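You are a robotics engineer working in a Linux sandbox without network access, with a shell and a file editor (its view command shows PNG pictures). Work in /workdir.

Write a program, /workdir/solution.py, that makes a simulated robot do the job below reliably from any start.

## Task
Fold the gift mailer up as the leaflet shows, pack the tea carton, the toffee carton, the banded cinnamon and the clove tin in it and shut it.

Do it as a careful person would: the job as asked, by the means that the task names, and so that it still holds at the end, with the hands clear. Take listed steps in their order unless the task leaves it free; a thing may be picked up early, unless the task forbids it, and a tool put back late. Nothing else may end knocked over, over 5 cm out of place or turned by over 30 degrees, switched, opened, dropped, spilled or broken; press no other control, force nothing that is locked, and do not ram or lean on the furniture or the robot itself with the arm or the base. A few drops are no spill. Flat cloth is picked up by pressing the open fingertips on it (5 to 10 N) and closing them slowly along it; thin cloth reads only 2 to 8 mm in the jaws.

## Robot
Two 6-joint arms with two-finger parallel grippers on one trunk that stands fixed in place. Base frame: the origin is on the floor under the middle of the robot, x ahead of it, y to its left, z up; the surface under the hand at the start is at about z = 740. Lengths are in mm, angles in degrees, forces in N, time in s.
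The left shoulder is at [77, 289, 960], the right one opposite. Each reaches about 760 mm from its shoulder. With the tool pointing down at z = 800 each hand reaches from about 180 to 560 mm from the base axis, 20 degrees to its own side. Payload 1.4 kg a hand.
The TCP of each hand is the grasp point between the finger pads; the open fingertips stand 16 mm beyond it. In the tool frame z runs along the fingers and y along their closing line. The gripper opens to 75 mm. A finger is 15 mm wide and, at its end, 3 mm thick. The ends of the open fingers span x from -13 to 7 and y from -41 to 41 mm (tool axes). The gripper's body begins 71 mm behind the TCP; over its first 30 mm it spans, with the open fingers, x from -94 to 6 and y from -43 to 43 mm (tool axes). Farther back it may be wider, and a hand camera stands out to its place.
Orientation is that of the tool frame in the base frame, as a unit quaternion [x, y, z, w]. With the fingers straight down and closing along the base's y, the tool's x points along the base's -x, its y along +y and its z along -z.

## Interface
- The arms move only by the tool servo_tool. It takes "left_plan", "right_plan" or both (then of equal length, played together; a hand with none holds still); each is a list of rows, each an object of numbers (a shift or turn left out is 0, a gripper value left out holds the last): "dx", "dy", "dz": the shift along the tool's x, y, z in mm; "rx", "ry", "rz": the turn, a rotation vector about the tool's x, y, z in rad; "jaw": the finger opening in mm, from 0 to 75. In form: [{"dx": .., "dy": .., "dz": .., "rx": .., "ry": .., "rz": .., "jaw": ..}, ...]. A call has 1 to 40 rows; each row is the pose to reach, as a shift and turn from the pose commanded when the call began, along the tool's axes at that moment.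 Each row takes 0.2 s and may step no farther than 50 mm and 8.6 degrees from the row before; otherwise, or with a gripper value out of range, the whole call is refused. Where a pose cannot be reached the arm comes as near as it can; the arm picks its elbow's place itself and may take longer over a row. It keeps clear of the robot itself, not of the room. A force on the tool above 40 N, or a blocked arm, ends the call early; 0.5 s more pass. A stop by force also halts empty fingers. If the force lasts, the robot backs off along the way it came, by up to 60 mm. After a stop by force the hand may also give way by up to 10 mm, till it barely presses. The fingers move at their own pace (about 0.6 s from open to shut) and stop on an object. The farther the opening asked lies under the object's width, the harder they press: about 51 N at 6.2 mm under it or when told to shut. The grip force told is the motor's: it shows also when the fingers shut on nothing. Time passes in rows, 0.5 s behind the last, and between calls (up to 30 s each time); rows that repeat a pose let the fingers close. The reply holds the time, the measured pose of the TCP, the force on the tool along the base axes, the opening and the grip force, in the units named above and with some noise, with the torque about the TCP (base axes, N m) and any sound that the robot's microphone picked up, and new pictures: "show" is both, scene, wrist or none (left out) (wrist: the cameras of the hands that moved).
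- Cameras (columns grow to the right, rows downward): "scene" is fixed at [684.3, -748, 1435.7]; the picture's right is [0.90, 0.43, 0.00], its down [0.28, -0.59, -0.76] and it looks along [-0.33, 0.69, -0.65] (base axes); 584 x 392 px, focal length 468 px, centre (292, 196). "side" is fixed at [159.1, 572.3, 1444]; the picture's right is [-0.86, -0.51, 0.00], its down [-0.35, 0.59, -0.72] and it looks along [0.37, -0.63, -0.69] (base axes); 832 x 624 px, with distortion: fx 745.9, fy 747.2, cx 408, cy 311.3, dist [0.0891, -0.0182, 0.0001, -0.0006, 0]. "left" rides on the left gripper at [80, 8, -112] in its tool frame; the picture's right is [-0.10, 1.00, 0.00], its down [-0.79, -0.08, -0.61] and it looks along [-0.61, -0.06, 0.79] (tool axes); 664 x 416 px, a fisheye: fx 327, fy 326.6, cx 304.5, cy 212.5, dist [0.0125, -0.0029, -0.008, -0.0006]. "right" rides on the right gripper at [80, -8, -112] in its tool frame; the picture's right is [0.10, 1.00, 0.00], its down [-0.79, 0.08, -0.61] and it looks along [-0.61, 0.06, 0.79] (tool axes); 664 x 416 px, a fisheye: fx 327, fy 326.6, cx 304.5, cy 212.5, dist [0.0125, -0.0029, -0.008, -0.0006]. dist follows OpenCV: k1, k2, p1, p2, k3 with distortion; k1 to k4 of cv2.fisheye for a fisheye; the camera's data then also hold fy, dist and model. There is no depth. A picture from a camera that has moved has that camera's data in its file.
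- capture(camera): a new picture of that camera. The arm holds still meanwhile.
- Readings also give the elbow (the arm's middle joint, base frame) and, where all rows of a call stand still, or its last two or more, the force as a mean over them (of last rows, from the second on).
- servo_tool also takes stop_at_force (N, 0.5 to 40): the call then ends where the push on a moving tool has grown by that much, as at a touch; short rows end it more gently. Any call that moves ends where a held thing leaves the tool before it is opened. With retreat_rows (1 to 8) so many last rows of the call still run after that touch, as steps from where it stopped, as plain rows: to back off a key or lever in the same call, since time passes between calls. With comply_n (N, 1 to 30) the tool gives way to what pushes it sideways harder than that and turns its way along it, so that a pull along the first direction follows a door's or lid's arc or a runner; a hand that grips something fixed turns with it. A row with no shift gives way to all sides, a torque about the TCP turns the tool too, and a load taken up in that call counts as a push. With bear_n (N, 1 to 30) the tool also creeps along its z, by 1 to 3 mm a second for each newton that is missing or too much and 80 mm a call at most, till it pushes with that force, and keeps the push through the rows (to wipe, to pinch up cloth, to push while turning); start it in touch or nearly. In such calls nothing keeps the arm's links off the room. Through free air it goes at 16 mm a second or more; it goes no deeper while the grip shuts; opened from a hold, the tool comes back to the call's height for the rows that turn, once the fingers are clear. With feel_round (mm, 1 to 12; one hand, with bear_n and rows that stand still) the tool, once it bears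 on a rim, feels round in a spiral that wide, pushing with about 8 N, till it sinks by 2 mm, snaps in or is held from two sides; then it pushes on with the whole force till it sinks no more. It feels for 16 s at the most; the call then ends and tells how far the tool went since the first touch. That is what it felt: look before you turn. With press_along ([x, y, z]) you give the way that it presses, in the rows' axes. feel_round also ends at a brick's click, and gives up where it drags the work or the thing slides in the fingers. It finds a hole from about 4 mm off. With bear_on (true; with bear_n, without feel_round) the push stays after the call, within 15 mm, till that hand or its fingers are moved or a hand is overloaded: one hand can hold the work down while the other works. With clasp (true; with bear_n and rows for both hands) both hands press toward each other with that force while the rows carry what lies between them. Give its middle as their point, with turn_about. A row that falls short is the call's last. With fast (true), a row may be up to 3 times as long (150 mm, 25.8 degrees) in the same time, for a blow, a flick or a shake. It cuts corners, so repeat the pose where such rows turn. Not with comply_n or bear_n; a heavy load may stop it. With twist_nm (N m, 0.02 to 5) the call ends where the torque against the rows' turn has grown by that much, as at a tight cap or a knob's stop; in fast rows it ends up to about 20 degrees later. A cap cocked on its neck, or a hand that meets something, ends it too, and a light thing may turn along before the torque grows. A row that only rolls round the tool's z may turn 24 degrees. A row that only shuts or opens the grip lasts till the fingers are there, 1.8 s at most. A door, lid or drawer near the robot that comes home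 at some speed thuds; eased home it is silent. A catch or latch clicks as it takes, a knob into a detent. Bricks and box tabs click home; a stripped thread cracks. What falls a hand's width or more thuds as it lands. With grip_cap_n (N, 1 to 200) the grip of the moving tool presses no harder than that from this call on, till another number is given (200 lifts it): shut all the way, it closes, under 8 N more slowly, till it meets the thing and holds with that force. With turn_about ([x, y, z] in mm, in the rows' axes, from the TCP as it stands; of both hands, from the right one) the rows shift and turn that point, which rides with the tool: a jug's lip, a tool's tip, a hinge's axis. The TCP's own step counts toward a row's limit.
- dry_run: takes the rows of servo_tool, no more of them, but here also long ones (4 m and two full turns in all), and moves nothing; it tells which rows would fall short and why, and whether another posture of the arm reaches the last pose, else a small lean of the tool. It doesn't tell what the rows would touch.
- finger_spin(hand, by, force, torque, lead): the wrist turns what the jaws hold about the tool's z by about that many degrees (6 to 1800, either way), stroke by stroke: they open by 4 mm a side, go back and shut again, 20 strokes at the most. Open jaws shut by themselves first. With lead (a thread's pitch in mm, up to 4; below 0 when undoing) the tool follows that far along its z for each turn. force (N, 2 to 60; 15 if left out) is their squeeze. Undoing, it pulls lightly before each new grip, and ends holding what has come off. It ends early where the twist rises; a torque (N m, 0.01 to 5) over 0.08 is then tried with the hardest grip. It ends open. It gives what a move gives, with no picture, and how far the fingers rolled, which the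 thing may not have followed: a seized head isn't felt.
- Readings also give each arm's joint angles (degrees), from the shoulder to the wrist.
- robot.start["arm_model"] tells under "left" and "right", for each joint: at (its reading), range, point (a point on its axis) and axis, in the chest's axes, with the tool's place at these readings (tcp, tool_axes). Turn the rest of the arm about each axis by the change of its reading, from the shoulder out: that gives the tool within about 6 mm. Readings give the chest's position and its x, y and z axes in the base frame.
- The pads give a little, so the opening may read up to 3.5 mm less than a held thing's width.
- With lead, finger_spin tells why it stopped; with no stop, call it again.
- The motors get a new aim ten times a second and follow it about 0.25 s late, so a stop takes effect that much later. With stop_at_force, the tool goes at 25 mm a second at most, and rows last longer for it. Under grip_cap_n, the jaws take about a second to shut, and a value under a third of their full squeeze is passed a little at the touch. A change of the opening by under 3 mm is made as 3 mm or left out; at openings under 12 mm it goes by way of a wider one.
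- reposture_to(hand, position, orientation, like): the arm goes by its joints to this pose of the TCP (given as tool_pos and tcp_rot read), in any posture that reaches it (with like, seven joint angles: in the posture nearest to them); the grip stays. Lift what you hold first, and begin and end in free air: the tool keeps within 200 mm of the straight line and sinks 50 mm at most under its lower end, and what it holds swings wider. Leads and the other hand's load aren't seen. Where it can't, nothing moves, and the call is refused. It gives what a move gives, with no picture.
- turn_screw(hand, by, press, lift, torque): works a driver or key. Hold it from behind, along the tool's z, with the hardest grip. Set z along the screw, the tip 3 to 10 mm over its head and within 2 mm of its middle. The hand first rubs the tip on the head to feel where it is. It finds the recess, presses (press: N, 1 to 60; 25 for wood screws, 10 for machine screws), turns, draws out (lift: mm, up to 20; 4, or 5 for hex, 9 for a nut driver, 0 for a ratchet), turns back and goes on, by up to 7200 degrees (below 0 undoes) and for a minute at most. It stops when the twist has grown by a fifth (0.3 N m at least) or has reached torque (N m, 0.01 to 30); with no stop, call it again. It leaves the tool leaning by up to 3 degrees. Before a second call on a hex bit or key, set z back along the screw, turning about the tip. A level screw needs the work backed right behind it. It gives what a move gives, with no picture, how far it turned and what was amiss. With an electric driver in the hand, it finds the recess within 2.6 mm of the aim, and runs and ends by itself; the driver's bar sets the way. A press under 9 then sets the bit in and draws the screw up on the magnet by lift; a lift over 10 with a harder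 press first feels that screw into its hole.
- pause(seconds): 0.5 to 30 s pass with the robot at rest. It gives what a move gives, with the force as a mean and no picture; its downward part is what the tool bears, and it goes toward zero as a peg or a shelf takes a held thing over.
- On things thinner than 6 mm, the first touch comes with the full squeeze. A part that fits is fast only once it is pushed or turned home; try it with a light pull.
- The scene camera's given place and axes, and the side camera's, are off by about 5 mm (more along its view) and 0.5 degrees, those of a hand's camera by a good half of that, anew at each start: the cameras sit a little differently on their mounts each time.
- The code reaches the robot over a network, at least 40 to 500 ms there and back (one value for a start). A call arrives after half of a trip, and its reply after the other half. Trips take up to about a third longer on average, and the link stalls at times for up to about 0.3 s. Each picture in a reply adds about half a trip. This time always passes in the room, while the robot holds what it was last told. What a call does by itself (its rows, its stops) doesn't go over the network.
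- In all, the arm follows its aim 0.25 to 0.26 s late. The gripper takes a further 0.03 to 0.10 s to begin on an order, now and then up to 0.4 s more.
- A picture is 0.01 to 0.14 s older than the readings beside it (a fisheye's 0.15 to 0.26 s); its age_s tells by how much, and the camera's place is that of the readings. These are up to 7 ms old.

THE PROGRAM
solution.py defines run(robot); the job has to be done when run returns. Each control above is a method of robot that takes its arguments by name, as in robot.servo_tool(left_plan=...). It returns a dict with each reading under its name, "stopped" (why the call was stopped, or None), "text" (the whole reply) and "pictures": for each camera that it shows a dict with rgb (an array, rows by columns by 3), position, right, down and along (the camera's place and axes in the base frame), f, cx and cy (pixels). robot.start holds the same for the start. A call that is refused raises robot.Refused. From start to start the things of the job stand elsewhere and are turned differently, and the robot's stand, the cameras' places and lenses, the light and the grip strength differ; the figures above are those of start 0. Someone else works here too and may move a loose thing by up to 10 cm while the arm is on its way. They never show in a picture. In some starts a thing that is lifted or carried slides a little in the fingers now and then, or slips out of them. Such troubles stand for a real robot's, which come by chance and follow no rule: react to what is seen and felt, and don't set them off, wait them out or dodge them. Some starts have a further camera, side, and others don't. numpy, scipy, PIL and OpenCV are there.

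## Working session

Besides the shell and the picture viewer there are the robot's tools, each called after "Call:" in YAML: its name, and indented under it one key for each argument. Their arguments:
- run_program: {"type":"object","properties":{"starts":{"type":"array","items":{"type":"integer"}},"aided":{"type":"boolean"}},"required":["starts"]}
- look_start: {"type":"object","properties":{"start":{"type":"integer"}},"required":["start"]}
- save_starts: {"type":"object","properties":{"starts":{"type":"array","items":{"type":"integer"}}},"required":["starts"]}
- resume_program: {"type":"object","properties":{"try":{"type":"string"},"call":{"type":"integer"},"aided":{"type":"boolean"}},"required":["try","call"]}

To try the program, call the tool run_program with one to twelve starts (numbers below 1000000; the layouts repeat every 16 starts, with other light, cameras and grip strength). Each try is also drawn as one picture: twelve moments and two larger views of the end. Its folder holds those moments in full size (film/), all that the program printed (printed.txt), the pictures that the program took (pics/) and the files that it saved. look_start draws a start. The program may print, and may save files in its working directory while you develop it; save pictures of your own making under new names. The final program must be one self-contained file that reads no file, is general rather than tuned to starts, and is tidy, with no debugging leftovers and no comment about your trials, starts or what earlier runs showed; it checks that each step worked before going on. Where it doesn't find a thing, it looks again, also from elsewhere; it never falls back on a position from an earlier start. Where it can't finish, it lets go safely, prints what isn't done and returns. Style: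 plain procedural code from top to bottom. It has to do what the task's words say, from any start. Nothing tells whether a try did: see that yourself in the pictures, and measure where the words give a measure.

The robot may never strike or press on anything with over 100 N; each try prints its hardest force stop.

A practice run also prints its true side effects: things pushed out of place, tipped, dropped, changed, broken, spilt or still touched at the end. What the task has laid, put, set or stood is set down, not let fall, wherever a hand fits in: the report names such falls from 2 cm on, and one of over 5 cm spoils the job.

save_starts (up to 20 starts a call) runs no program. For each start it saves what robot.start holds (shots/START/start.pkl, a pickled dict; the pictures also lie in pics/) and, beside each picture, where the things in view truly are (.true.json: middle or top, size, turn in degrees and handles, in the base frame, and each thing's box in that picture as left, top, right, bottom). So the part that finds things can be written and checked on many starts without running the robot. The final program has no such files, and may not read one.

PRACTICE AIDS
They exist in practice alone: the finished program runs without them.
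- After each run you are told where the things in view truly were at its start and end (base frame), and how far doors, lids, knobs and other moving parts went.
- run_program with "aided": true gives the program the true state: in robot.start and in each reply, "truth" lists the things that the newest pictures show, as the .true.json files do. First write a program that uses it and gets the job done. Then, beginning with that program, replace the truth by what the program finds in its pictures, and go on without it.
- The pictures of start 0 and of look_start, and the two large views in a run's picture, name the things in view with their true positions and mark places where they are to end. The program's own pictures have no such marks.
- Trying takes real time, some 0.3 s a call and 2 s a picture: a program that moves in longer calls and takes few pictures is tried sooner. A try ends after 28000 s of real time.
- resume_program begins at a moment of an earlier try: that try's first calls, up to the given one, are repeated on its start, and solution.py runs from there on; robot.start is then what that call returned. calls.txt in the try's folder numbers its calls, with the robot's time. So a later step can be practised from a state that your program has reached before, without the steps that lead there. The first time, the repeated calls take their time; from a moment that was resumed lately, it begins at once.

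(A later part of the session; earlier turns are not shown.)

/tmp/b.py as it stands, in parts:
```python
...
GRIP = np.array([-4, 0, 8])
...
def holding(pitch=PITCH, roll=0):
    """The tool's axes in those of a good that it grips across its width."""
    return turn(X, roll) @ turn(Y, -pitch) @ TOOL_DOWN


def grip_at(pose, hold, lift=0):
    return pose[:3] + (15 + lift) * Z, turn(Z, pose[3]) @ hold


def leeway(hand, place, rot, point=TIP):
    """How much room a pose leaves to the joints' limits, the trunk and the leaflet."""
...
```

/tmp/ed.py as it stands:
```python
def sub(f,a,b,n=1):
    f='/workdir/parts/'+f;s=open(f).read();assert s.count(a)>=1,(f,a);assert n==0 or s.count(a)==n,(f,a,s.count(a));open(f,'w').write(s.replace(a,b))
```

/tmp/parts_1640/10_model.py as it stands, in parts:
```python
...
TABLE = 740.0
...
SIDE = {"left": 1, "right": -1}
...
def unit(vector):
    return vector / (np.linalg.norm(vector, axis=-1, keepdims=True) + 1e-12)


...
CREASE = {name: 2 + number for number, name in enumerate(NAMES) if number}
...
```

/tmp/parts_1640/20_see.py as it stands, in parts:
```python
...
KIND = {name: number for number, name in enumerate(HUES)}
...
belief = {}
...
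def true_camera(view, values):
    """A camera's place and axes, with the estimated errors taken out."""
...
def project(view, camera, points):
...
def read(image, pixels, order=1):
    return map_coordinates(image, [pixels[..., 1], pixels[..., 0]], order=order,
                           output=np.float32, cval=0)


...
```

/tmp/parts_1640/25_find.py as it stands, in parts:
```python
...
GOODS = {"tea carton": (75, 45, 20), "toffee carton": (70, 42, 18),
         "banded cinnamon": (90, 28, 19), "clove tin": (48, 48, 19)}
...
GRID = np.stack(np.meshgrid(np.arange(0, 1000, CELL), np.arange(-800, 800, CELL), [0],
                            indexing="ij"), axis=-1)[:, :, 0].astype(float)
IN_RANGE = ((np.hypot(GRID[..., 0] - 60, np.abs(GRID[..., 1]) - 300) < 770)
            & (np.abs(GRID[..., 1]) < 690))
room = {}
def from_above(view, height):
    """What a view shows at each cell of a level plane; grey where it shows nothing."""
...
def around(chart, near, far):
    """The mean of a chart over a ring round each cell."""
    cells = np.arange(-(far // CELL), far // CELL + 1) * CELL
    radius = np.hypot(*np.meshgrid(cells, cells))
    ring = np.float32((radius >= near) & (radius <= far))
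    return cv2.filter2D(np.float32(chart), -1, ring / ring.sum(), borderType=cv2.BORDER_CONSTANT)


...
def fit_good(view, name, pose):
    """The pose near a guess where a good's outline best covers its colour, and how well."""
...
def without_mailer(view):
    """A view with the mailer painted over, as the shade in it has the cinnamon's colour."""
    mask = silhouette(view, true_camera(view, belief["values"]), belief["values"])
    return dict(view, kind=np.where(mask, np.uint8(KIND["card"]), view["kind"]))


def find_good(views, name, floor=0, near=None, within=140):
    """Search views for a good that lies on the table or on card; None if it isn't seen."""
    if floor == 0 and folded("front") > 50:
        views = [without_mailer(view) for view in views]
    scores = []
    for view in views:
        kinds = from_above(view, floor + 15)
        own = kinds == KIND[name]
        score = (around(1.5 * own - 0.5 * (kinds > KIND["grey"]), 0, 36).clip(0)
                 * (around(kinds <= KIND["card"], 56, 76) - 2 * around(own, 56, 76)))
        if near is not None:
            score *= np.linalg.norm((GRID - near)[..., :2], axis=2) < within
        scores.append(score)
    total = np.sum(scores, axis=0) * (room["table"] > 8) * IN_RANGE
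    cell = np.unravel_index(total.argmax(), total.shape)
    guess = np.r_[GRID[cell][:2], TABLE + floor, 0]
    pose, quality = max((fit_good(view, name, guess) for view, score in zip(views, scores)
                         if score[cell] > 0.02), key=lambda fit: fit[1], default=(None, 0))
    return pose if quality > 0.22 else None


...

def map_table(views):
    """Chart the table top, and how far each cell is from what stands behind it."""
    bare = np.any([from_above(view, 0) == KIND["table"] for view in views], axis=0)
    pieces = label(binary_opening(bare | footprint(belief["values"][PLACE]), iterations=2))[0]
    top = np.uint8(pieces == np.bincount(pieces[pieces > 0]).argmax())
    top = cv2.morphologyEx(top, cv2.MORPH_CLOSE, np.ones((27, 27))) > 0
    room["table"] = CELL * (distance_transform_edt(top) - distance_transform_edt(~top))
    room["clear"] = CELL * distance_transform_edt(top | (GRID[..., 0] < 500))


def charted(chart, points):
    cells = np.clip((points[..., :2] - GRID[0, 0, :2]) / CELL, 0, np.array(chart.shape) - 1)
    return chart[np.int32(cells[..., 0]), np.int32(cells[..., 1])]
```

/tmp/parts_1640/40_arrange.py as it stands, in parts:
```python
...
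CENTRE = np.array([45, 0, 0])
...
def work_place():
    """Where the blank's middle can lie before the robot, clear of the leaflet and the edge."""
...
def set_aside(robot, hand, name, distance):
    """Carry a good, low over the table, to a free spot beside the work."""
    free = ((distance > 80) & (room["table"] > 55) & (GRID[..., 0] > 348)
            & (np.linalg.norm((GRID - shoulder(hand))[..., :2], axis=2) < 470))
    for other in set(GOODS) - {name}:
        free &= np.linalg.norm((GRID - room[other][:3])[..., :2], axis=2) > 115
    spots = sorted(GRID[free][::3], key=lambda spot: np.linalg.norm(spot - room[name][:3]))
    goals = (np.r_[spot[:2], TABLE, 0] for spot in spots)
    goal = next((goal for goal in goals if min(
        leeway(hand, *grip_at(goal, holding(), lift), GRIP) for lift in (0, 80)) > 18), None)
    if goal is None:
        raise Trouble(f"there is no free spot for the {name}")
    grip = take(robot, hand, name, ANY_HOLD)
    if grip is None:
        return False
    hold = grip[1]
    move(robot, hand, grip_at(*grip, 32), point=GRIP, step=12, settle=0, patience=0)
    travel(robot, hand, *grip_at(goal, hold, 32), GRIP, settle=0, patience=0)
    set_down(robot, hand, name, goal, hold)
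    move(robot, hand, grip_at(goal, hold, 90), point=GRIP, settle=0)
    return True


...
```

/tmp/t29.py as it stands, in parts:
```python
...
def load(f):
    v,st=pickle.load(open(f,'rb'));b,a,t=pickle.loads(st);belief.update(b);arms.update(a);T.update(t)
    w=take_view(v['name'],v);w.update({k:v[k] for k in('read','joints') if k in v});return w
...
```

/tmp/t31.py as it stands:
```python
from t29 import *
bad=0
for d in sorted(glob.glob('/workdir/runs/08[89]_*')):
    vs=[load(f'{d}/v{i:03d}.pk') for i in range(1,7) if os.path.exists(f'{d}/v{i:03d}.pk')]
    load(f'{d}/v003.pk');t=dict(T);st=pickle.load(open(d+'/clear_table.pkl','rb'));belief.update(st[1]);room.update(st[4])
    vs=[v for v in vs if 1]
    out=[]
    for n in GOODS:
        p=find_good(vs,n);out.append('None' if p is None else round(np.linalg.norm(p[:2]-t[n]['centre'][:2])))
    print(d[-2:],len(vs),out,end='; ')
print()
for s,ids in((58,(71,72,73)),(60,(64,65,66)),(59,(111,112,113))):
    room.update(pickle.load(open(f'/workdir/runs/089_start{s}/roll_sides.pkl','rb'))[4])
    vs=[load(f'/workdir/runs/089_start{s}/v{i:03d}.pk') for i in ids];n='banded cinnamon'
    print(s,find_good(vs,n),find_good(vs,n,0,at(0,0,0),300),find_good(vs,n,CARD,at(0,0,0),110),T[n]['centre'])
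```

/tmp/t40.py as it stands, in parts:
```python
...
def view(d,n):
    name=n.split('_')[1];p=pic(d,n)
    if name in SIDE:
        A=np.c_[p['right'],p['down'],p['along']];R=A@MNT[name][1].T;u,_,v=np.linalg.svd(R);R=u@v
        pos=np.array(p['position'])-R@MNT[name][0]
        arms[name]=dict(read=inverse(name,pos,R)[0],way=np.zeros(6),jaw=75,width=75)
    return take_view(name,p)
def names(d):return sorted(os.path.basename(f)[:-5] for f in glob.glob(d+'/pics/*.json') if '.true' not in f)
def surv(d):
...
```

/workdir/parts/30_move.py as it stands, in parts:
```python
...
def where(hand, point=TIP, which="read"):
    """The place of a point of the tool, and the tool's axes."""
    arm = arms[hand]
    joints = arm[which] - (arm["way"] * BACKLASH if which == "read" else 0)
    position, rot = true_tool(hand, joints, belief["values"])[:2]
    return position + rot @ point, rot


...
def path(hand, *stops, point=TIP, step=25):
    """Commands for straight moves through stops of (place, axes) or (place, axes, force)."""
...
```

View /tmp/g.png

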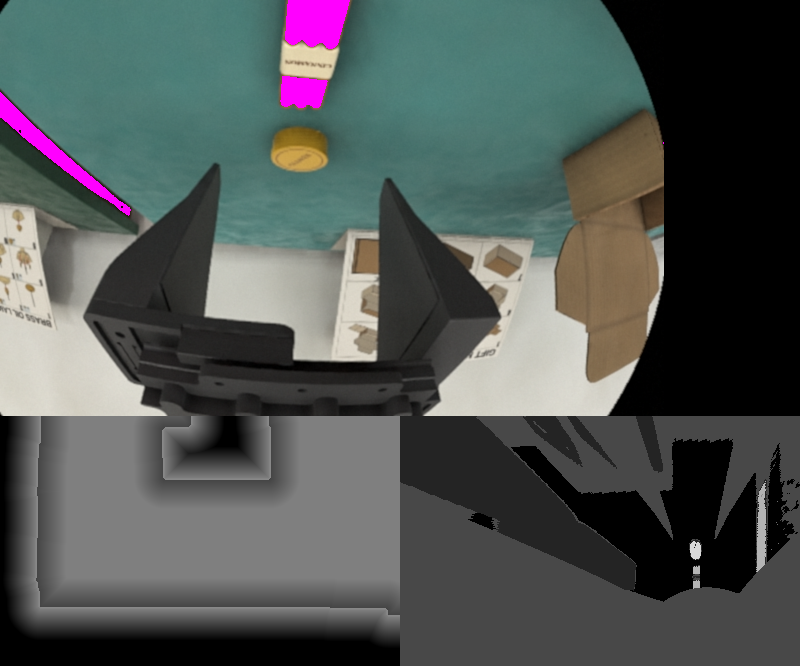

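```bash
cd /workdir; cat > /tmp/t41.py <<'E'
from t40 import *
from multiprocessing import Pool
def one(d):
    vs=surv(d);pickle.dump((belief,room,vs),open('/tmp/sv_'+os.path.basename(d)+'.pkl','wb'));return d
if __name__=='__main__':
    ds=sorted(glob.glob('/workdir/runs/092_*'))
    with Pool(4) as p:print(p.map(one,ds))
    b,r=pickle.load(open('/tmp/s68.pkl','rb'));belief.update(b);room.update(r)
    for x in(340,343,346,348,352,356,360,364):
        g=np.array([x,-387,740,0.]);print(x,[round(leeway('right',*grip_at(g,holding(),l),GRIP),1) for l in(0,80)])
E
nproc; time OMP_NUM_THREADS=1 PYTHONPATH=/tmp python /tmp/t41.py; ls runs | tail -40 | tr '\n' ' '
```

```text
2
088_start42 088_start44 088_start47 089_start49 089_start51 089_start54 089_start56 089_start57 089_start58 089_start59 089_start60 089_start61 089_start62 090_start53 090_start55 090_start56 090_start57 090_start58 090_start60 090_start61 090_start62 090_start63 091_start17 091_start54 091_start56 091_start57 091_start58 091_start60 092_start64 092_start65 092_start66 092_start67 092_start68 092_start69 092_start70 092_start71 092_start72 092_start73 092_start76 092_start77 Traceback (most recent call last):
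  File "/tmp/t41.py", line 1, in <module>
    from t40 import *
  File "/tmp/t40.py", line 3, in <module>
    from D import *
  File "/workdir/D.py", line 3, in <module>
    for _f in sorted(glob.glob('/workdir/parts/[0-8]*.py')):exec(compile(open(_f).read(),_f,'exec'))
                                                            ~~~~^^^^^^^^^^^^^^^^^^^^^^^^^^^^^^^^^^^^
  File "/workdir/parts/10_model.py", line 11, in <module>
    import cv2
ModuleNotFoundError: No module named 'cv2'

real	0m0.028s
user	0m0.020s
sys	0m0.008s
```

```bash
cd /workdir; echo $PYTHONPATH; time OMP_NUM_THREADS=1 python /tmp/t41.py
```

```text
['/workdir/runs/092_start64', '/workdir/runs/092_start65', '/workdir/runs/092_start66', '/workdir/runs/092_start67', '/workdir/runs/092_start68', '/workdir/runs/092_start69', '/workdir/runs/092_start70', '/workdir/runs/092_start71', '/workdir/runs/092_start72', '/workdir/runs/092_start73', '/workdir/runs/092_start76', '/workdir/runs/092_start77']
340 [np.float64(1.8), np.float64(3.9)]
343 [np.float64(4.8), np.float64(6.9)]
346 [np.float64(7.8), np.float64(10.0)]
348 [np.float64(9.8), np.float64(12.0)]
352 [np.float64(13.8), np.float64(16.0)]
356 [np.float64(17.8), np.float64(20.0)]
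360 [np.float64(21.8), np.float64(24.0)]
364 [np.float64(24.2), np.float64(28.0)]
real	0m13.077s
user	0m24.237s
sys	0m0.752s
```

```bash
cd /workdir; cat > /tmp/t42.py <<'E'
from t40 import *
ims=[]
for f in sorted(glob.glob('/tmp/sv_*.pkl')):
    b,r,vs=pickle.load(open(f,'rb'));belief.update(b);room.update(r);map_table(vs)
    acc=np.zeros(GRID.shape[:2]+(3,));cnt=np.zeros(GRID.shape[:2])+1e-6
    for v in vs:
        cam=true_camera(v,belief['values']);P=GRID+TABLE*Z;px=project(v,cam,P)
        ok=(unit(P-cam[0])@cam[1][:,2]>(0.3 if v['name'] in SIDE else .65))&(read(np.ones(v['light'].shape),px,0)>0)
        c=np.stack([read(v['rgb'][...,k].astype(np.float32),px) for k in(2,1,0)],-1);ok&=np.ptp(c,axis=-1)>15
        acc+=c*ok[...,None];cnt+=ok
    im=np.uint8(acc/cnt[...,None]);e=np.abs(room['table'])<5;im[e]=(255,0,255)
    im=np.ascontiguousarray(im[::-1,::-1]);cv2.putText(im,f[-6:-4],(5,20),0,.7,(255,255,255),2);ims.append(im)
while len(ims)%3:ims.append(0*ims[0])
cv2.imwrite('/tmp/g.png',np.vstack([np.hstack(ims[i:i+3]) for i in range(0,len(ims),3)]))
E
python /tmp/t42.py
```

```text
(no output)
```

View /tmp/g.png

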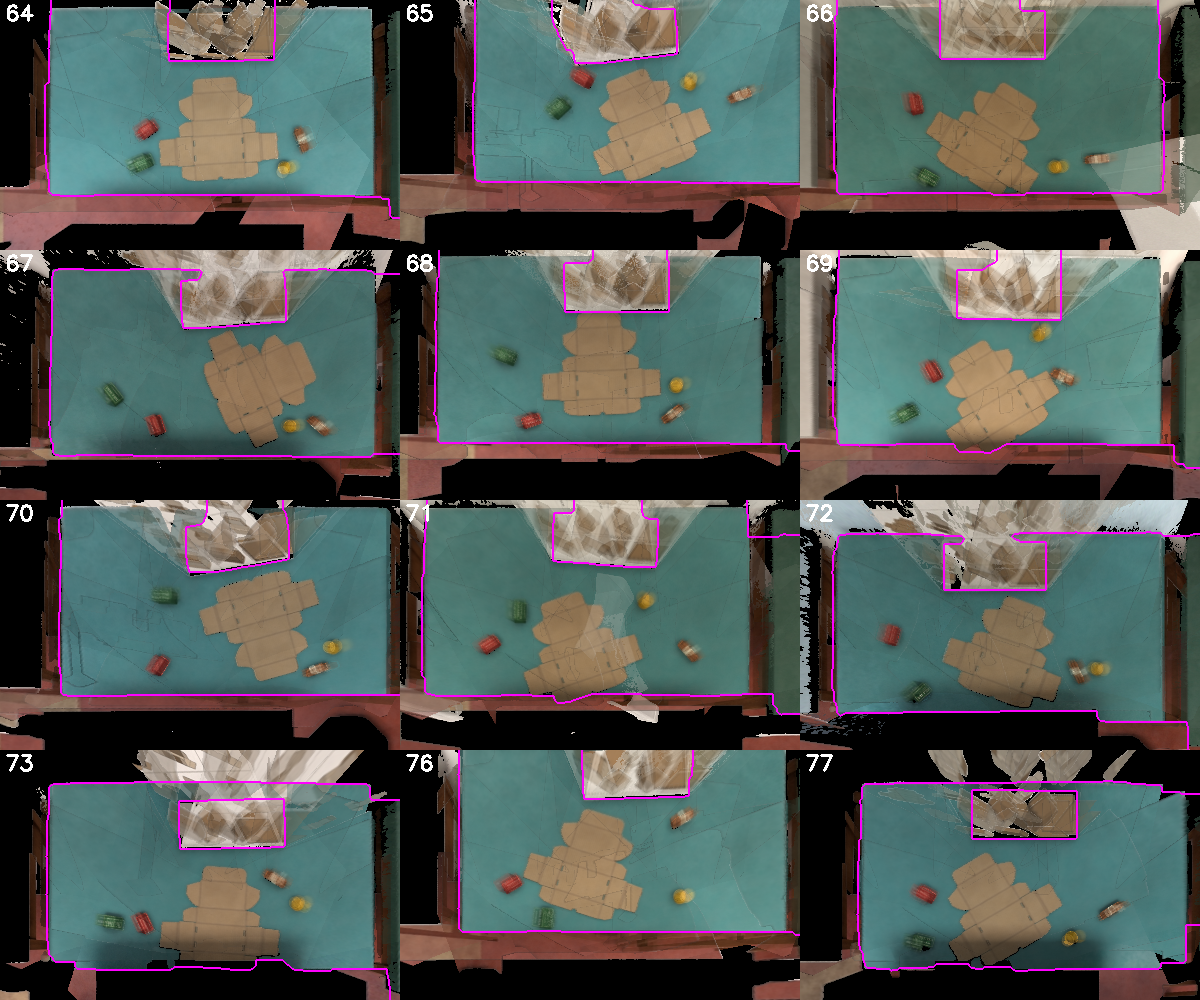

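```bash
cd /workdir; cat > /tmp/t43.py <<'E'
from t40 import *
np.set_printoptions(precision=3)
for f in sorted(glob.glob('/tmp/sv_*.pkl')):
    b,r,vs=pickle.load(open(f,'rb'));belief.update(b);room.update(r)
    s=f[-6:-4]
    for v in vs:
        cam=true_camera(v,belief['values']);P=GRID+TABLE*Z;px=project(v,cam,P);k=from_above(v,0)==0
        h=np.stack([read(v['hue'][...,i],px) for i in(0,1)],-1)
        med=np.median(v['hue'][v['kind']==0],axis=0)
        a=k&(np.abs(GRID[...,1])<560)&(GRID[...,0]>230)&(GRID[...,0]<850);n=k&(GRID[...,1]<-765)
        d=np.linalg.norm(h[a]-med,axis=1);db=np.abs(h[a]-med)[:,1]
        s+=f"\n   {v['name']:6s}{med} own 90/99% {np.percentile(d,[90,99])} b {np.percentile(db,[90,99])}"+(f" nb {n.sum()} {np.median(h[n],axis=0)-med}" if n.sum()>20 else '')
    if int(f[-6:-4]) in(64,66,68,71,72,73,77):print(s)
E
python /tmp/t43.py
```

```text
64
   scene [-0.136  0.005] own 90/99% [0.012 0.053] b [0.005 0.01 ] nb 1702 [0.031 0.056]
   side  [-0.124 -0.004] own 90/99% [0.02 0.04] b [0.003 0.012]
   left  [-0.143 -0.007] own 90/99% [0.013 0.064] b [0.003 0.02 ] nb 1145 [0.023 0.055]
   right [-0.137  0.002] own 90/99% [0.012 0.061] b [0.005 0.016]
   left  [-0.146 -0.008] own 90/99% [0.014 0.063] b [0.003 0.017]
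   right [-0.139  0.002] own 90/99% [0.014 0.056] b [0.004 0.014] nb 862 [0.029 0.058]
66
   scene [-0.142  0.03 ] own 90/99% [0.015 0.063] b [0.006 0.013]
   side  [-0.129  0.036] own 90/99% [0.014 0.047] b [0.005 0.011] nb 164 [0.058 0.04 ]
   left  [-0.13   0.042] own 90/99% [0.014 0.05 ] b [0.003 0.011] nb 108 [0.061 0.034]
   right [-0.117  0.044] own 90/99% [0.014 0.038] b [0.005 0.009]
   left  [-0.133  0.041] own 90/99% [0.015 0.052] b [0.003 0.01 ]
   right [-0.117  0.045] own 90/99% [0.017 0.038] b [0.004 0.008]
68
   scene [-0.131  0.001] own 90/99% [0.013 0.055] b [0.004 0.013] nb 1337 [0.051 0.046]
   side  [-0.136  0.015] own 90/99% [0.013 0.046] b [0.007 0.014]
   left  [-0.128  0.017] own 90/99% [0.014 0.052] b [0.004 0.015] nb 283 [0.059 0.04 ]
   right [-0.132  0.018] own 90/99% [0.016 0.054] b [0.006 0.015]
   left  [-0.132  0.015] own 90/99% [0.014 0.052] b [0.004 0.013]
   right [-0.134  0.019] own 90/99% [0.016 0.047] b [0.005 0.013] nb 962 [0.042 0.046]
71
   scene [-0.131  0.029] own 90/99% [0.01  0.047] b [0.003 0.008]
   side  [-0.134  0.024] own 90/99% [0.01  0.038] b [0.004 0.007] nb 1228 [0.043 0.048]
   left  [-0.13   0.024] own 90/99% [0.012 0.049] b [0.003 0.01 ] nb 669 [0.056 0.041]
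   right [-0.136  0.023] own 90/99% [0.013 0.057] b [0.006 0.014]
   left  [-0.134  0.023] own 90/99% [0.012 0.051] b [0.003 0.013]
   right [-0.136  0.024] own 90/99% [0.015 0.051] b [0.006 0.012] nb 1092 [0.04  0.047]
72
   scene [-0.137  0.011] own 90/99% [0.011 0.052] b [0.004 0.01 ] nb 1461 [0.048 0.046]
   side  [-0.128  0.017] own 90/99% [0.014 0.05 ] b [0.008 0.011] nb 1896 [0.038 0.046]
   left  [-0.129  0.024] own 90/99% [0.016 0.053] b [0.006 0.012] nb 284 [0.059 0.039]
   right [-0.152 -0.007] own 90/99% [0.015 0.069] b [0.006 0.018]
   left  [-0.133  0.023] own 90/99% [0.018 0.056] b [0.006 0.011]
   right [-0.152 -0.005] own 90/99% [0.016 0.064] b [0.007 0.014] nb 1155 [0.036 0.047]
73
   scene [-0.137 -0.006] own 90/99% [0.014 0.055] b [0.006 0.019] nb 1713 [0.023 0.056]
   side  [-0.13   0.006] own 90/99% [0.013 0.049] b [0.005 0.011]
   left  [-0.13   0.007] own 90/99% [0.012 0.05 ] b [0.003 0.011] nb 1135 [0.04  0.051]
   right [-0.132  0.001] own 90/99% [0.014 0.054] b [0.005 0.014]
   left  [-0.132  0.007] own 90/99% [0.011 0.046] b [0.003 0.008]
   right [-0.133  0.002] own 90/99% [0.014 0.045] b [0.004 0.007] nb 764 [0.029 0.057]
77
   scene [-0.133  0.001] own 90/99% [0.016 0.06 ] b [0.004 0.017]
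   side  [-0.138  0.002] own 90/99% [0.012 0.056] b [0.003 0.01 ] nb 67 [0.05  0.056]
   left  [-0.14 -0.  ] own 90/99% [0.012 0.062] b [0.003 0.013] nb 1146 [0.033 0.052]
   right [-0.144 -0.   ] own 90/99% [0.018 0.064] b [0.004 0.011]
   left  [-0.144 -0.001] own 90/99% [0.012 0.058] b [0.003 0.009]
   right [-0.145  0.   ] own 90/99% [0.018 0.064] b [0.004 0.011]
```

```bash
cd /workdir; cat > /tmp/e1.py <<'E'
from ed import sub
sub('25_find.py','''    return pose if quality > 0.22 else None
''','''    return pose if quality > 0.22 and charted(room["table"], pose) > 8 else None
''')
sub('25_find.py','''def map_table(views):
    """Chart the table top, and how far each cell is from what stands behind it."""
    bare = np.any([from_above(view, 0) == KIND["table"] for view in views], axis=0)
''','''def bare_top(view):
    """The cells that show the table's own shade of green, and not that of a neighbouring one."""
    green = view["hue"][..., 1]
    own = np.abs(green - np.median(green[view["kind"] == KIND["table"]])) < 0.02
    kind = np.where(own, view["kind"], np.uint8(KIND["grey"]))
    return from_above(dict(view, kind=kind), 0) == KIND["table"]


def map_table(views):
    """Chart the table top, and how far each cell is from what stands behind it."""
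    bare = np.any([bare_top(view) for view in views], axis=0)
''')
sub('40_arrange.py','''    goal = next((goal for goal in goals if min(
        leeway(hand, *grip_at(goal, holding(), lift), GRIP) for lift in (0, 80)) > 18), None)
''','''    goal = next((goal for goal in goals if min(
        leeway(hand, *grip_at(goal - (short, 0, 0, 0), holding(), lift), GRIP)
        for short, lift in ((0, 0), (0, 80), (12, 0))) > 18), None)
''')
E
python /tmp/e1.py && python /tmp/t42.py && python /tmp/t31.py; cat > /tmp/t44.py <<'E'
from t40 import *
d='/workdir/runs/092_start68';b,r,vs=pickle.load(open('/tmp/sv_092_start68.pkl','rb'));belief.update(b);room.update(r);map_table(vs)
belief['values'][:3]=373,-11,-4
for c in CREASE:belief['values'][CREASE[c]]=0 if c.split()[-1] in('lid','wing','tuck') else 90
n='banded cinnamon'
for ns in(('470_left','471_right','472_scene'),('477_left','478_right','479_scene'),('474_right',),('499_left','500_right','501_scene'),('611_left','612_right','613_scene'),('562_right',),('569_right',)):
    print(ns,find_good([view(d,x) for x in ns],n))
E
python /tmp/t44.py
```

```text
32 6 [3, 3, 3, 3]; 34 6 [2, 1, 1, 2]; 37 6 [4, 2, 4, 4]; 40 6 [6, 5, 7, 6]; 41 6 [6, 6, 5, 4]; 42 6 [5, 6, 7, 7]; 44 6 [2, 2, 2, 3]; 47 6 [3, 4, 2, 3]; 49 6 [8, 6, 6, 5]; 51 6 [6, 4, 3, 3]; 54 6 [2, 2, 4, 2]; 56 6 [6, 7, 3, 2]; 57 6 [4, 5, 5, 4]; 58 6 [7, 6, 6, 5]; 59 6 [5, 4, 5, 5]; 60 6 [6, 2, 5, 5]; 61 6 [4, 5, 2, 2]; 62 6 [5, 3, 6, 6]; 
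58 [ 359.  -384.   740.   -10.8] None [374.   60.  742.8  91.8] [363.0, -382.0, 749.0]
60 None None [410.  -76.  742.8  16.2] [404.0, -64.0, 752.0]
59 None None [391.   97.  742.8  27. ] [390.0, -60.0, 752.0]
('470_left', '471_right', '472_scene') None
('477_left', '478_right', '479_scene') None
('474_right',) None
('499_left', '500_right', '501_scene') None
('611_left', '612_right', '613_scene') None
('562_right',) None
('569_right',) None
```

View /tmp/g.png

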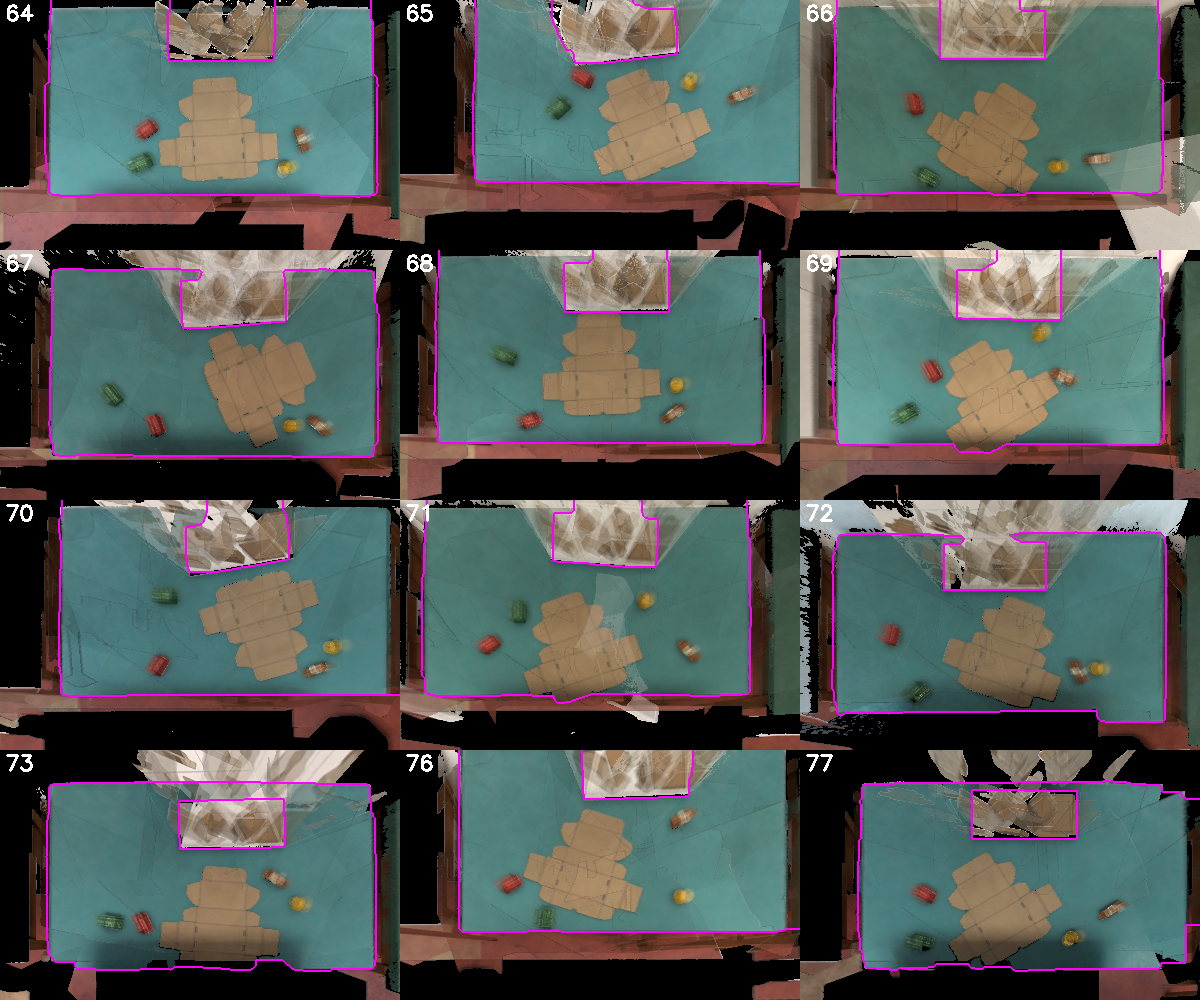

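```bash
cd /workdir; cat > /tmp/t45.py <<'E'
from t40 import *
d='/workdir/runs/092_start68';b,r,vs=pickle.load(open('/tmp/sv_092_start68.pkl','rb'));belief.update(b);room.update(r);map_table(vs)
belief['values'][:3]=373,-11,-4
for c in CREASE:belief['values'][CREASE[c]]=0 if c.split()[-1] in('lid','wing','tuck') else 90
name='banded cinnamon';ims=[]
for ns in(('477_left','478_right','479_scene'),('611_left','612_right','613_scene')):
  for x in ns:
    view_=without_mailer(view(d,x));kinds=from_above(view_,15);own=kinds==KIND[name]
    score = (around(1.5 * own - 0.5 * (kinds > KIND["grey"]), 0, 36).clip(0)* (around(kinds <= KIND["card"], 56, 76) - 2 * around(own, 56, 76)))*(room['table']>8)*IN_RANGE
    c=np.unravel_index(score.argmax(),score.shape);print(x,GRID[c],round(score.max(),3),score[86,103],fit_good(view_,name,np.r_[GRID[c][:2],TABLE,0]))
    k=np.repeat(np.uint8(kinds*36)[...,None],3,2);k[own]=(255,0,255);k[np.abs(room['table'])<5]=(0,255,0);ims.append(k[::-1,::-1])
cv2.imwrite('/tmp/g.png',np.vstack([np.hstack(ims[:3]),np.hstack(ims[3:])]))
E
python /tmp/t45.py
```

```text
477_left [700. 648.   0.] 0.025 0.0 (array([720. , 674.5, 740. , -10.8]), np.float64(0.9346008351423569))
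478_right [ 352. -392.    0.] 0.234 0.21641079 (array([ 343.5, -388. ,  740. ,    0. ]), np.float64(0.5632914954691282))
479_scene [ 656. -648.    0.] 0.305 5.4201713e-18 (array([ 660., -656.,  740.,    0.]), np.float64(0.54330104948078))
611_left [ 348. -396.    0.] 0.249 0.22225602 (array([ 334. , -405.5,  740. ,    0. ]), np.float64(0.2506611940514214))
612_right [472. 140.   0.] 0.0 0.0 (array([445. , 140. , 740. ,  64.8]), np.float64(-0.4187568157033806))
613_scene [ 644. -644.    0.] 0.255 3.8405505e-33 (array([ 644. , -660. ,  740. ,   -2.7]), np.float64(0.5448107582512338))
```

View /tmp/g.png

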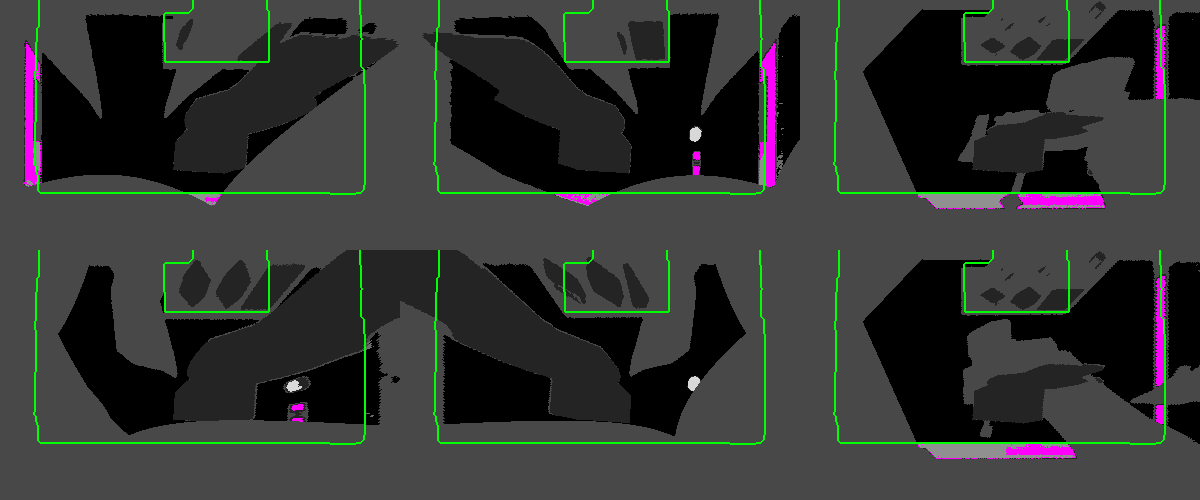

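```bash
cd /workdir; cat > /tmp/e2.py <<'E'
from ed import sub
sub('25_find.py','''        own = kinds == KIND[name]
        score = (around(1.5 * own - 0.5 * (kinds > KIND["grey"]), 0, 36).clip(0)
                 * (around(kinds <= KIND["card"], 56, 76) - 2 * around(own, 56, 76)))
''','''        own, ground = kinds == KIND[name], (kinds <= KIND["card"]) & (room["table"] > 0)
        score = (around(1.5 * (own & on_table) - 0.5 * (kinds > KIND["grey"]), 0, 36).clip(0)
                 * (around(ground, 56, 76) - 2 * around(own, 56, 76)))
''')
sub('25_find.py','''    scores = []
''','''    on_table, scores = room["table"] > 24, []
''')
sub('25_find.py','''(room["table"] > 8) * IN_RANGE''','''on_table * IN_RANGE''')
sub('25_find.py','''quality > 0.22 and charted(room["table"], pose) > 8 else''','''quality > 0.22 and charted(on_table, pose) else''')
E
python /tmp/e2.py && python /tmp/t44.py && python /tmp/t31.py; cat > /tmp/t46.py <<'E'
from t40 import *
from multiprocessing import Pool
def one(d):
    b,r,vs=pickle.load(open('/tmp/sv_'+os.path.basename(d)+'.pkl','rb'));belief.update(b);room.update(r);map_table(vs)
    out=d[-2:]+' survey '+str([(None if (p:=find_good(vs,n)) is None else p[:2].round().tolist()) for n in GOODS])
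    ns=names(d);tr=[ns[i-2:i+1] for i in range(8,len(ns)) if ns[i].endswith('scene')]
    belief['values'][:3]=*work_place()[:2]-CENTRE[:2],0
    for c in CREASE:belief['values'][CREASE[c]]=0 if c.split()[-1] in('lid','wing','tuck') else 90
    res={n:[] for n in GOODS}
    for t in tr[-9:]:
        vs=[view(d,x) for x in t]
        for n in GOODS:
            p=find_good(vs,n);res[n].append('-' if p is None else f'{p[0]:.0f},{p[1]:.0f}')
    return out+''.join(f'\n    {n[:4]} '+' '.join(res[n]) for n in GOODS)
if __name__=='__main__':
    with Pool(2) as p:print('\n'.join(p.map(one,sorted(glob.glob('/workdir/runs/092_*')))))
E
time OMP_NUM_THREADS=1 python /tmp/t46.py
```

```text
('470_left', '471_right', '472_scene') [ 334.  -405.5  740.     0. ]
('477_left', '478_right', '479_scene') [ 343.5 -388.   740.     0. ]
('474_right',) None
('499_left', '500_right', '501_scene') [ 334. -406.  740.    0.]
('611_left', '612_right', '613_scene') [ 334.  -405.5  740.     0. ]
('562_right',) None
('569_right',) None
32 6 [3, 3, 3, 3]; 34 6 [2, 1, 1, 2]; 37 6 [4, 2, 4, 4]; 40 6 [6, 5, 7, 6]; 41 6 [6, 6, 5, 4]; 42 6 [5, 6, 7, 7]; 44 6 [2, 2, 2, 3]; 47 6 [3, 4, 2, 3]; 49 6 [8, 6, 6, 5]; 51 6 [6, 4, 3, 3]; 54 6 [2, 2, 4, 2]; 56 6 [6, 7, 3, 2]; 57 6 [4, 5, 5, 4]; 58 6 [7, 6, 6, 5]; 59 6 [5, 4, 5, 5]; 60 6 [6, 2, 5, 5]; 61 6 [4, 5, 2, 2]; 62 6 [5, 3, 6, 6]; 
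58 [ 359.  -384.   740.   -10.8] None [374.   60.  742.8  91.8] [363.0, -382.0, 749.0]
60 None None [410.  -76.  742.8  16.2] [404.0, -64.0, 752.0]
59 None None [391.   97.  742.8  27. ] [390.0, -60.0, 752.0]
64 survey [[343.0, 224.0], [474.0, 206.0], [436.0, -406.0], [324.0, -338.0]]
    tea  343,386 - - - - - - - -
    toff 470,381 470,381 - - - - - - -
    band 437,-405 437,-405 437,-405 - - - - - -
    clov 344,-486 344,-486 344,-487 344,-487 - - - - -
65 survey [[560.0, 152.0], [675.0, 62.0], [610.0, -564.0], [659.0, -362.0]]
    tea  510,381 - - - - - - - -
    toff 396,404 396,405 - - - - - - -
    band 456,-526 456,-526 456,-526 - - - - - -
    clov 659,-360 659,-360 659,-360 659,-361 - - - - -
66 survey [[284.0, 286.0], [574.0, 334.0], [358.0, -389.0], [328.0, -226.0]]
    tea  356,412 - - - - - - - -
    toff 506,384 506,384 - - - - - - -
    band 358,-390 358,-390 358,-390 - - 541,391 531,390 492,284 -
    clov 468,-382 468,-382 468,-382 468,-382 - - - - -
67 survey [[414.0, 342.0], [296.0, 166.0], [294.0, -472.0], [291.0, -361.0]]
    tea  455,390 - - - - - - - -
    toff 352,468 352,472 - - - - - - -
    band 293,-474 293,-474 293,-474 - - - - - -
    clov 292,-360 292,-360 292,-360 292,-360 - - - - -
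68 survey [[568.0, 373.0], [313.0, 272.0], [340.0, -291.0], [449.0, -308.0]]
    tea  - - - - - - - - -
    toff - - - - - - - - -
    band 334,-406 344,-388 334,-406 334,-406 334,-405 342,-386 335,-406 342,-386 334,-406
    clov 467,-379 464,-384 467,-380 467,-379 466,-379 464,-382 466,-379 464,-382 466,-380
69 survey [[340.0, 368.0], [506.0, 262.0], [484.0, -252.0], [656.0, -159.0]]
    tea  344,380 - - - - - - - -
    toff 503,380 502,379 - - - - - - -
    band 490,-382 490,-382 491,-380 - - 562,472 564,478 546,449 -
    clov 376,-414 378,-416 376,-414 373,-416 - - - - -
70 survey [[604.0, 128.0], [334.0, 156.0], [316.0, -469.0], [404.0, -536.0]]
    tea  514,384 - - - - - - - -
    toff 347,386 347,386 - - - - - - -
    band 353,-640 353,-640 353,-640 - - - - - -
    clov 404,-534 404,-534 404,-534 404,-534 - - - - -
71 survey [[544.0, 316.0], [415.0, 433.0], [388.0, -352.0], [584.0, -178.0]]
    tea  444,544 - - - - - - - -
    toff 412,432 412,432 - - - - - - -
    band 403,-386 403,-386 403,-386 - - - - - -
    clov 496,-452 496,-452 496,-452 496,-452 - - - - -
72 survey [[225.0, 314.0], [452.0, 426.0], [308.0, -308.0], [320.0, -388.0]]
    tea  353,472 - - - - - - - -
    toff 452,425 451,426 - - - - - - -
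    band 440,-412 440,-412 438,-412 - - - - - -
    clov 316,-396 316,-396 316,-396 316,-396 - - - - -
73 survey [[306.0, 346.0], [302.0, 220.0], [476.0, -303.0], [378.0, -391.0]]
    tea  347,494 392,-8 404,-4 404,-12 - - - - -
    toff 422,385 423,385 - - - - - - -
    band 498,-380 498,-380 500,-378 413,-34 411,-38 - - - 360,-56
    clov 380,-392 380,-392 380,-392 380,-392 396,-36 - - - -
76 survey [[321.0, 212.0], [456.0, 350.0], [712.0, -327.0], [405.0, -320.0]]
    tea  355,410 - - - - - - - -
    toff 464,382 464,381 - - - - - - -
    band 492,-476 494,-475 494,-476 - - - - - -
    clov 402,-404 400,-404 402,-404 398,-406 - - - - -
77 survey [[230.0, 310.0], [417.0, 293.0], [353.0, -444.0], [248.0, -287.0]]
    tea  351,400 402,16 400,12 400,12 - - - - -
    toff 470,380 469,381 - 400,64 - - - - -
    band 354,-444 354,-444 354,-444 - - - - - -
    clov 460,-386 458,-386 460,-386 458,-386 414,28 412,28 - - -
real	0m33.592s
user	1m4.285s
sys	0m0.703s
```

View /workdir/runs/092_start77/film.png

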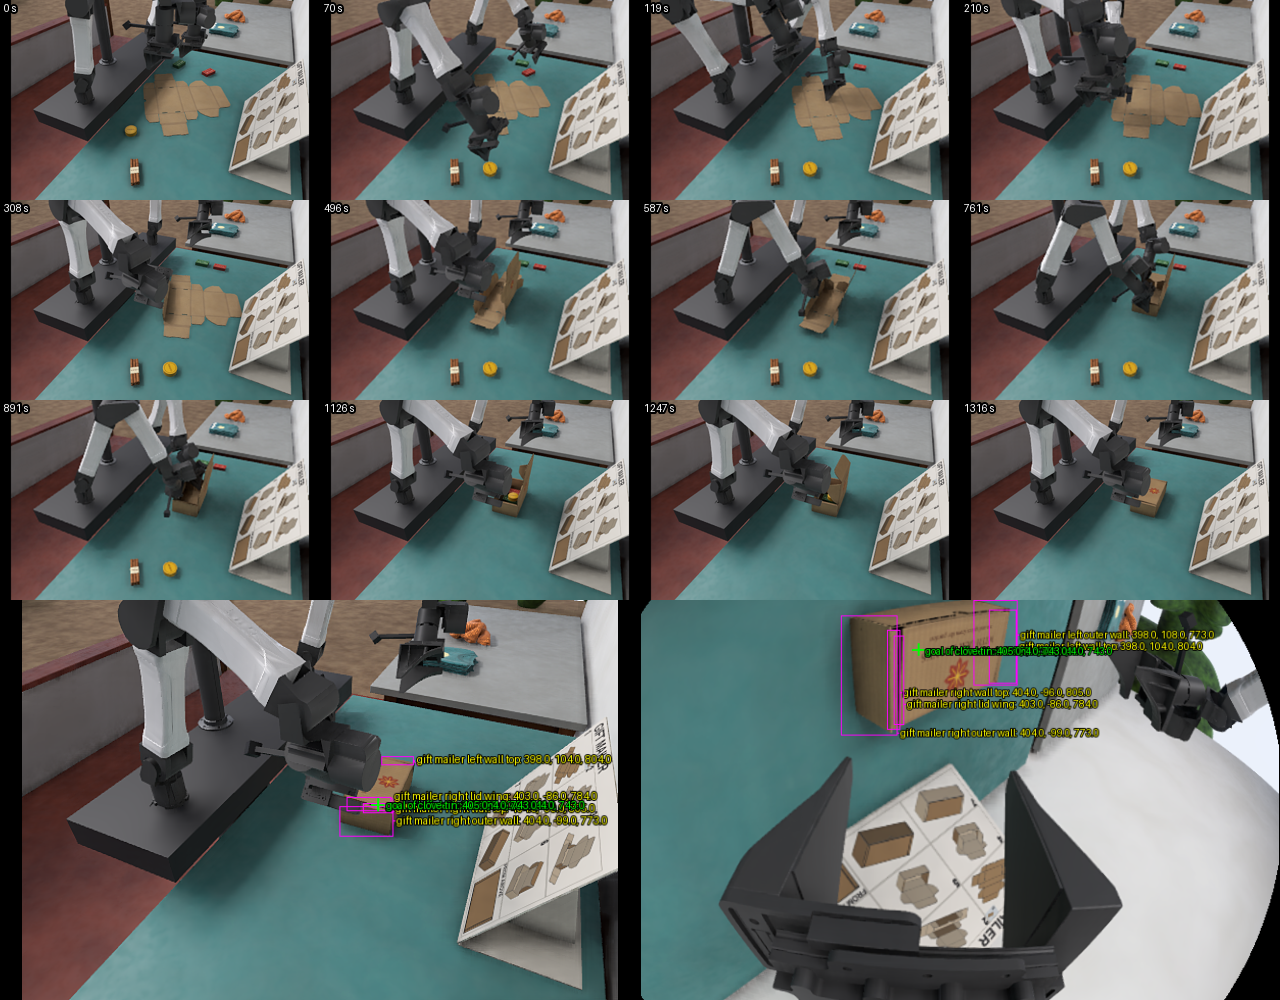

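```bash
cd /workdir; cat parts/70_shut.py; ls runs/092_start77/film
```

```text
# ---------------------------------------------------------------- shutting

def fold_wing(robot, hand, angle=160):
    """Draw a wing round with one finger, then squeeze it against the lid to set."""
    side, wing = SIDE[hand], hand + " wing"
    rot = tool((0, -side, -0.58), (0, 0, -1))
    point = fingertip(rot, toward(-1, 0, 0), 56)

    def stop(angle, moment):
        return against(wing, wing, (165, 131 * side, -3), angle, rot, moment)

    start = folded(wing)
    place = stop(start - 28, 0)[0]
    move(robot, hand, (place + toward(0, 55 * side, 30), rot), (place, rot), point=point,
         jaw=56, step=35)
    move(robot, hand, *[stop(part, 115) for part in steps(start, 125, 8)], point=point, step=10)
    peek(robot,'scene','125')
    jaw = 3 + 38 * np.tan(np.radians(180 - angle))
    middle = on("lid", (176, 55 * side, jaw / 2 - CARD / 2))
    move(robot, hand, (middle, rot), jaw=jaw, grip_cap_n=200, settle=3)
    robot.pause(seconds=DWELL)
    peek(robot,'scene','max')
    move(robot, hand, (stop(135, 0)[0], rot), point=fingertip(rot, toward(-1, 0, 0), 36), jaw=36)
    move(robot, hand, *[stop(part, 0) for part in steps(125, 85, 10)],
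         (stop(85, 0)[0] + toward(0, 80 * side, 30), rot), point=point, jaw=56)


def crease_tuck(robot):
    """Grip the tuck flap and turn it as far as the wrist goes."""
    def grip(angle):
        return (on("tuck", (266, -40, 0), {"tuck": angle}),
                turn(toward(0, -1, 0), angle) @ tool((0, 0.55, -1), (0, -1, 0)))

    start = folded("tuck")
    place, rot = grip(start)
    move(robot, "right", (at(0, -170, 285), rot), (place - 60 * rot[:, 2], rot), (place, rot),
         jaw=50, step=30)
    pinch(robot, "right", 30)
    move(robot, "right", *[grip(angle) for angle in steps(start, 78, 6)])
    robot.pause(seconds=DWELL / 2)
    move(robot, "right", *[grip(angle) for angle in steps(78, 45, 6)])
    let_go(robot, "right", 30, 60)


def tuck_in(robot):
    """Press the tuck flap down and carry it into the mailer between the fingertips."""
    def stop(lid, tuck, force, jaw):
        rot = turn(across, 4 + 0.58 * lid) @ tool((0, 0.45, -1), (0, -1, 0))
        near = on("tuck", (274, -25, -2), {"lid": lid, "tuck": tuck})
        return near - rot @ (fingertip(rot, toward(-1, 0, 0), jaw) - TIP), rot, force, jaw

    aside = toward(0, 70, 0)
    hold_down(robot, "left", at(-15, 100.5, 64.5), side_tool("left", 50, 0.1), 16, 0, aside)
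    glance(robot, "right")
    across, first = toward(0, -1, 0), 0.85 * folded("lid")
    place, rot = stop(folded("lid"), folded("tuck"), NO_FORCE, 75)[:2]
    move(robot, "right", (place + toward(-15, -30, 45), rot), (place + 8 * Z, rot), jaw=75)
    follow(robot, "right", [
        stop(first + lid, tuck, turn(across, first) @ toward(ahead, 0, -down), jaw)
        for lid, tuck, ahead, down, jaw in ((7, 65, 0.9, 2.5, 75), (7, 85, 1.6, 4.5, 75),
                                            (7, 105, 1.7, 5, 66), (8, 122, 1.7, 5, 52),
                                            (10, 132, 1, 5, 38))], most=3)
    peek(robot,'scene','wedge')
    lift_off(robot, "left", 70, aside)
    follow(robot, "right", [stop(lid, 132, -4.5 * Z, 38)
                            for lid in (*steps(first + 18, 72, 10), 72)], most=5)
    peek(robot,'scene','in')
    press_lid(robot, 58, 74, 3.5)
    place, rot = where("right")
    move(robot, "right", (place, rot), settle=2)
    move(robot, "right", (at(-52, -25, 73), rot), point=fingertip(rot, toward(-1, 0, 0), 56),
         jaw=56, step=6, settle=3)
    lift_off(robot, "right", 90)
    peek(robot,'scene','free')


def on_lid(angle, force=0):
    return on("lid", (205, 58, -2), {"lid": angle}), tool((0.1, -0.95, -1), (0, 1, 0)), -force * Z


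def press_lid(robot, start, end, force):
    """Bring the left fingers over the lid and press it from one angle to another."""
    place, rot, _ = on_lid(start)
    move(robot, "left", (place + toward(10, 60, 65), rot), (place, rot), jaw=0, step=30)
    move(robot, "left", on_lid(end, force), step=8)


def shut_lid(robot):
    if folded("lid") < 68:
        tuck_in(robot)
    else:
        press_lid(robot, folded("lid") - 12, 74, 2)
    move(robot, "left", *[on_lid(angle, 5) for angle in steps(74, 90, 5)], step=10)
    move(robot, "left", on_lid(90, 15), settle=3)
    robot.pause(seconds=DWELL)
    peek(robot,'scene','pressed')
    lift_off(robot, "left", 70)
00_0s.png
01_70s.png
02_119s.png
03_210s.png
04_308s.png
05_496s.png
06_587s.png
07_761s.png
08_891s.png
09_1126s.png
10_1247s.png
11_1316s.png
```

```bash
cd /workdir; cat > /tmp/t47.py <<'E'
import sys,glob,os,cv2,numpy as np
ims=[]
for d in sorted(glob.glob(sys.argv[1])):
    fs=sorted(glob.glob(d+'/pics/*_left.png'),key=lambda f:int(os.path.basename(f).split('_')[0]))[-1:]+sorted(glob.glob(d+'/pics/*_right.png'),key=lambda f:int(os.path.basename(f).split('_')[0]))[-1:]
    row=[cv2.imread(f)[:190,170:470] for f in fs];im=np.hstack(row);cv2.putText(im,d.split('start')[1],(5,20),0,.7,(255,255,255),2);ims.append(im)
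while len(ims)%2:ims.append(0*ims[0])
cv2.imwrite('/tmp/g.png',np.vstack([np.hstack(ims[i:i+2]) for i in range(0,len(ims),2)]))
E
python /tmp/t47.py 'runs/092_*'
```

```text
(no output)
```

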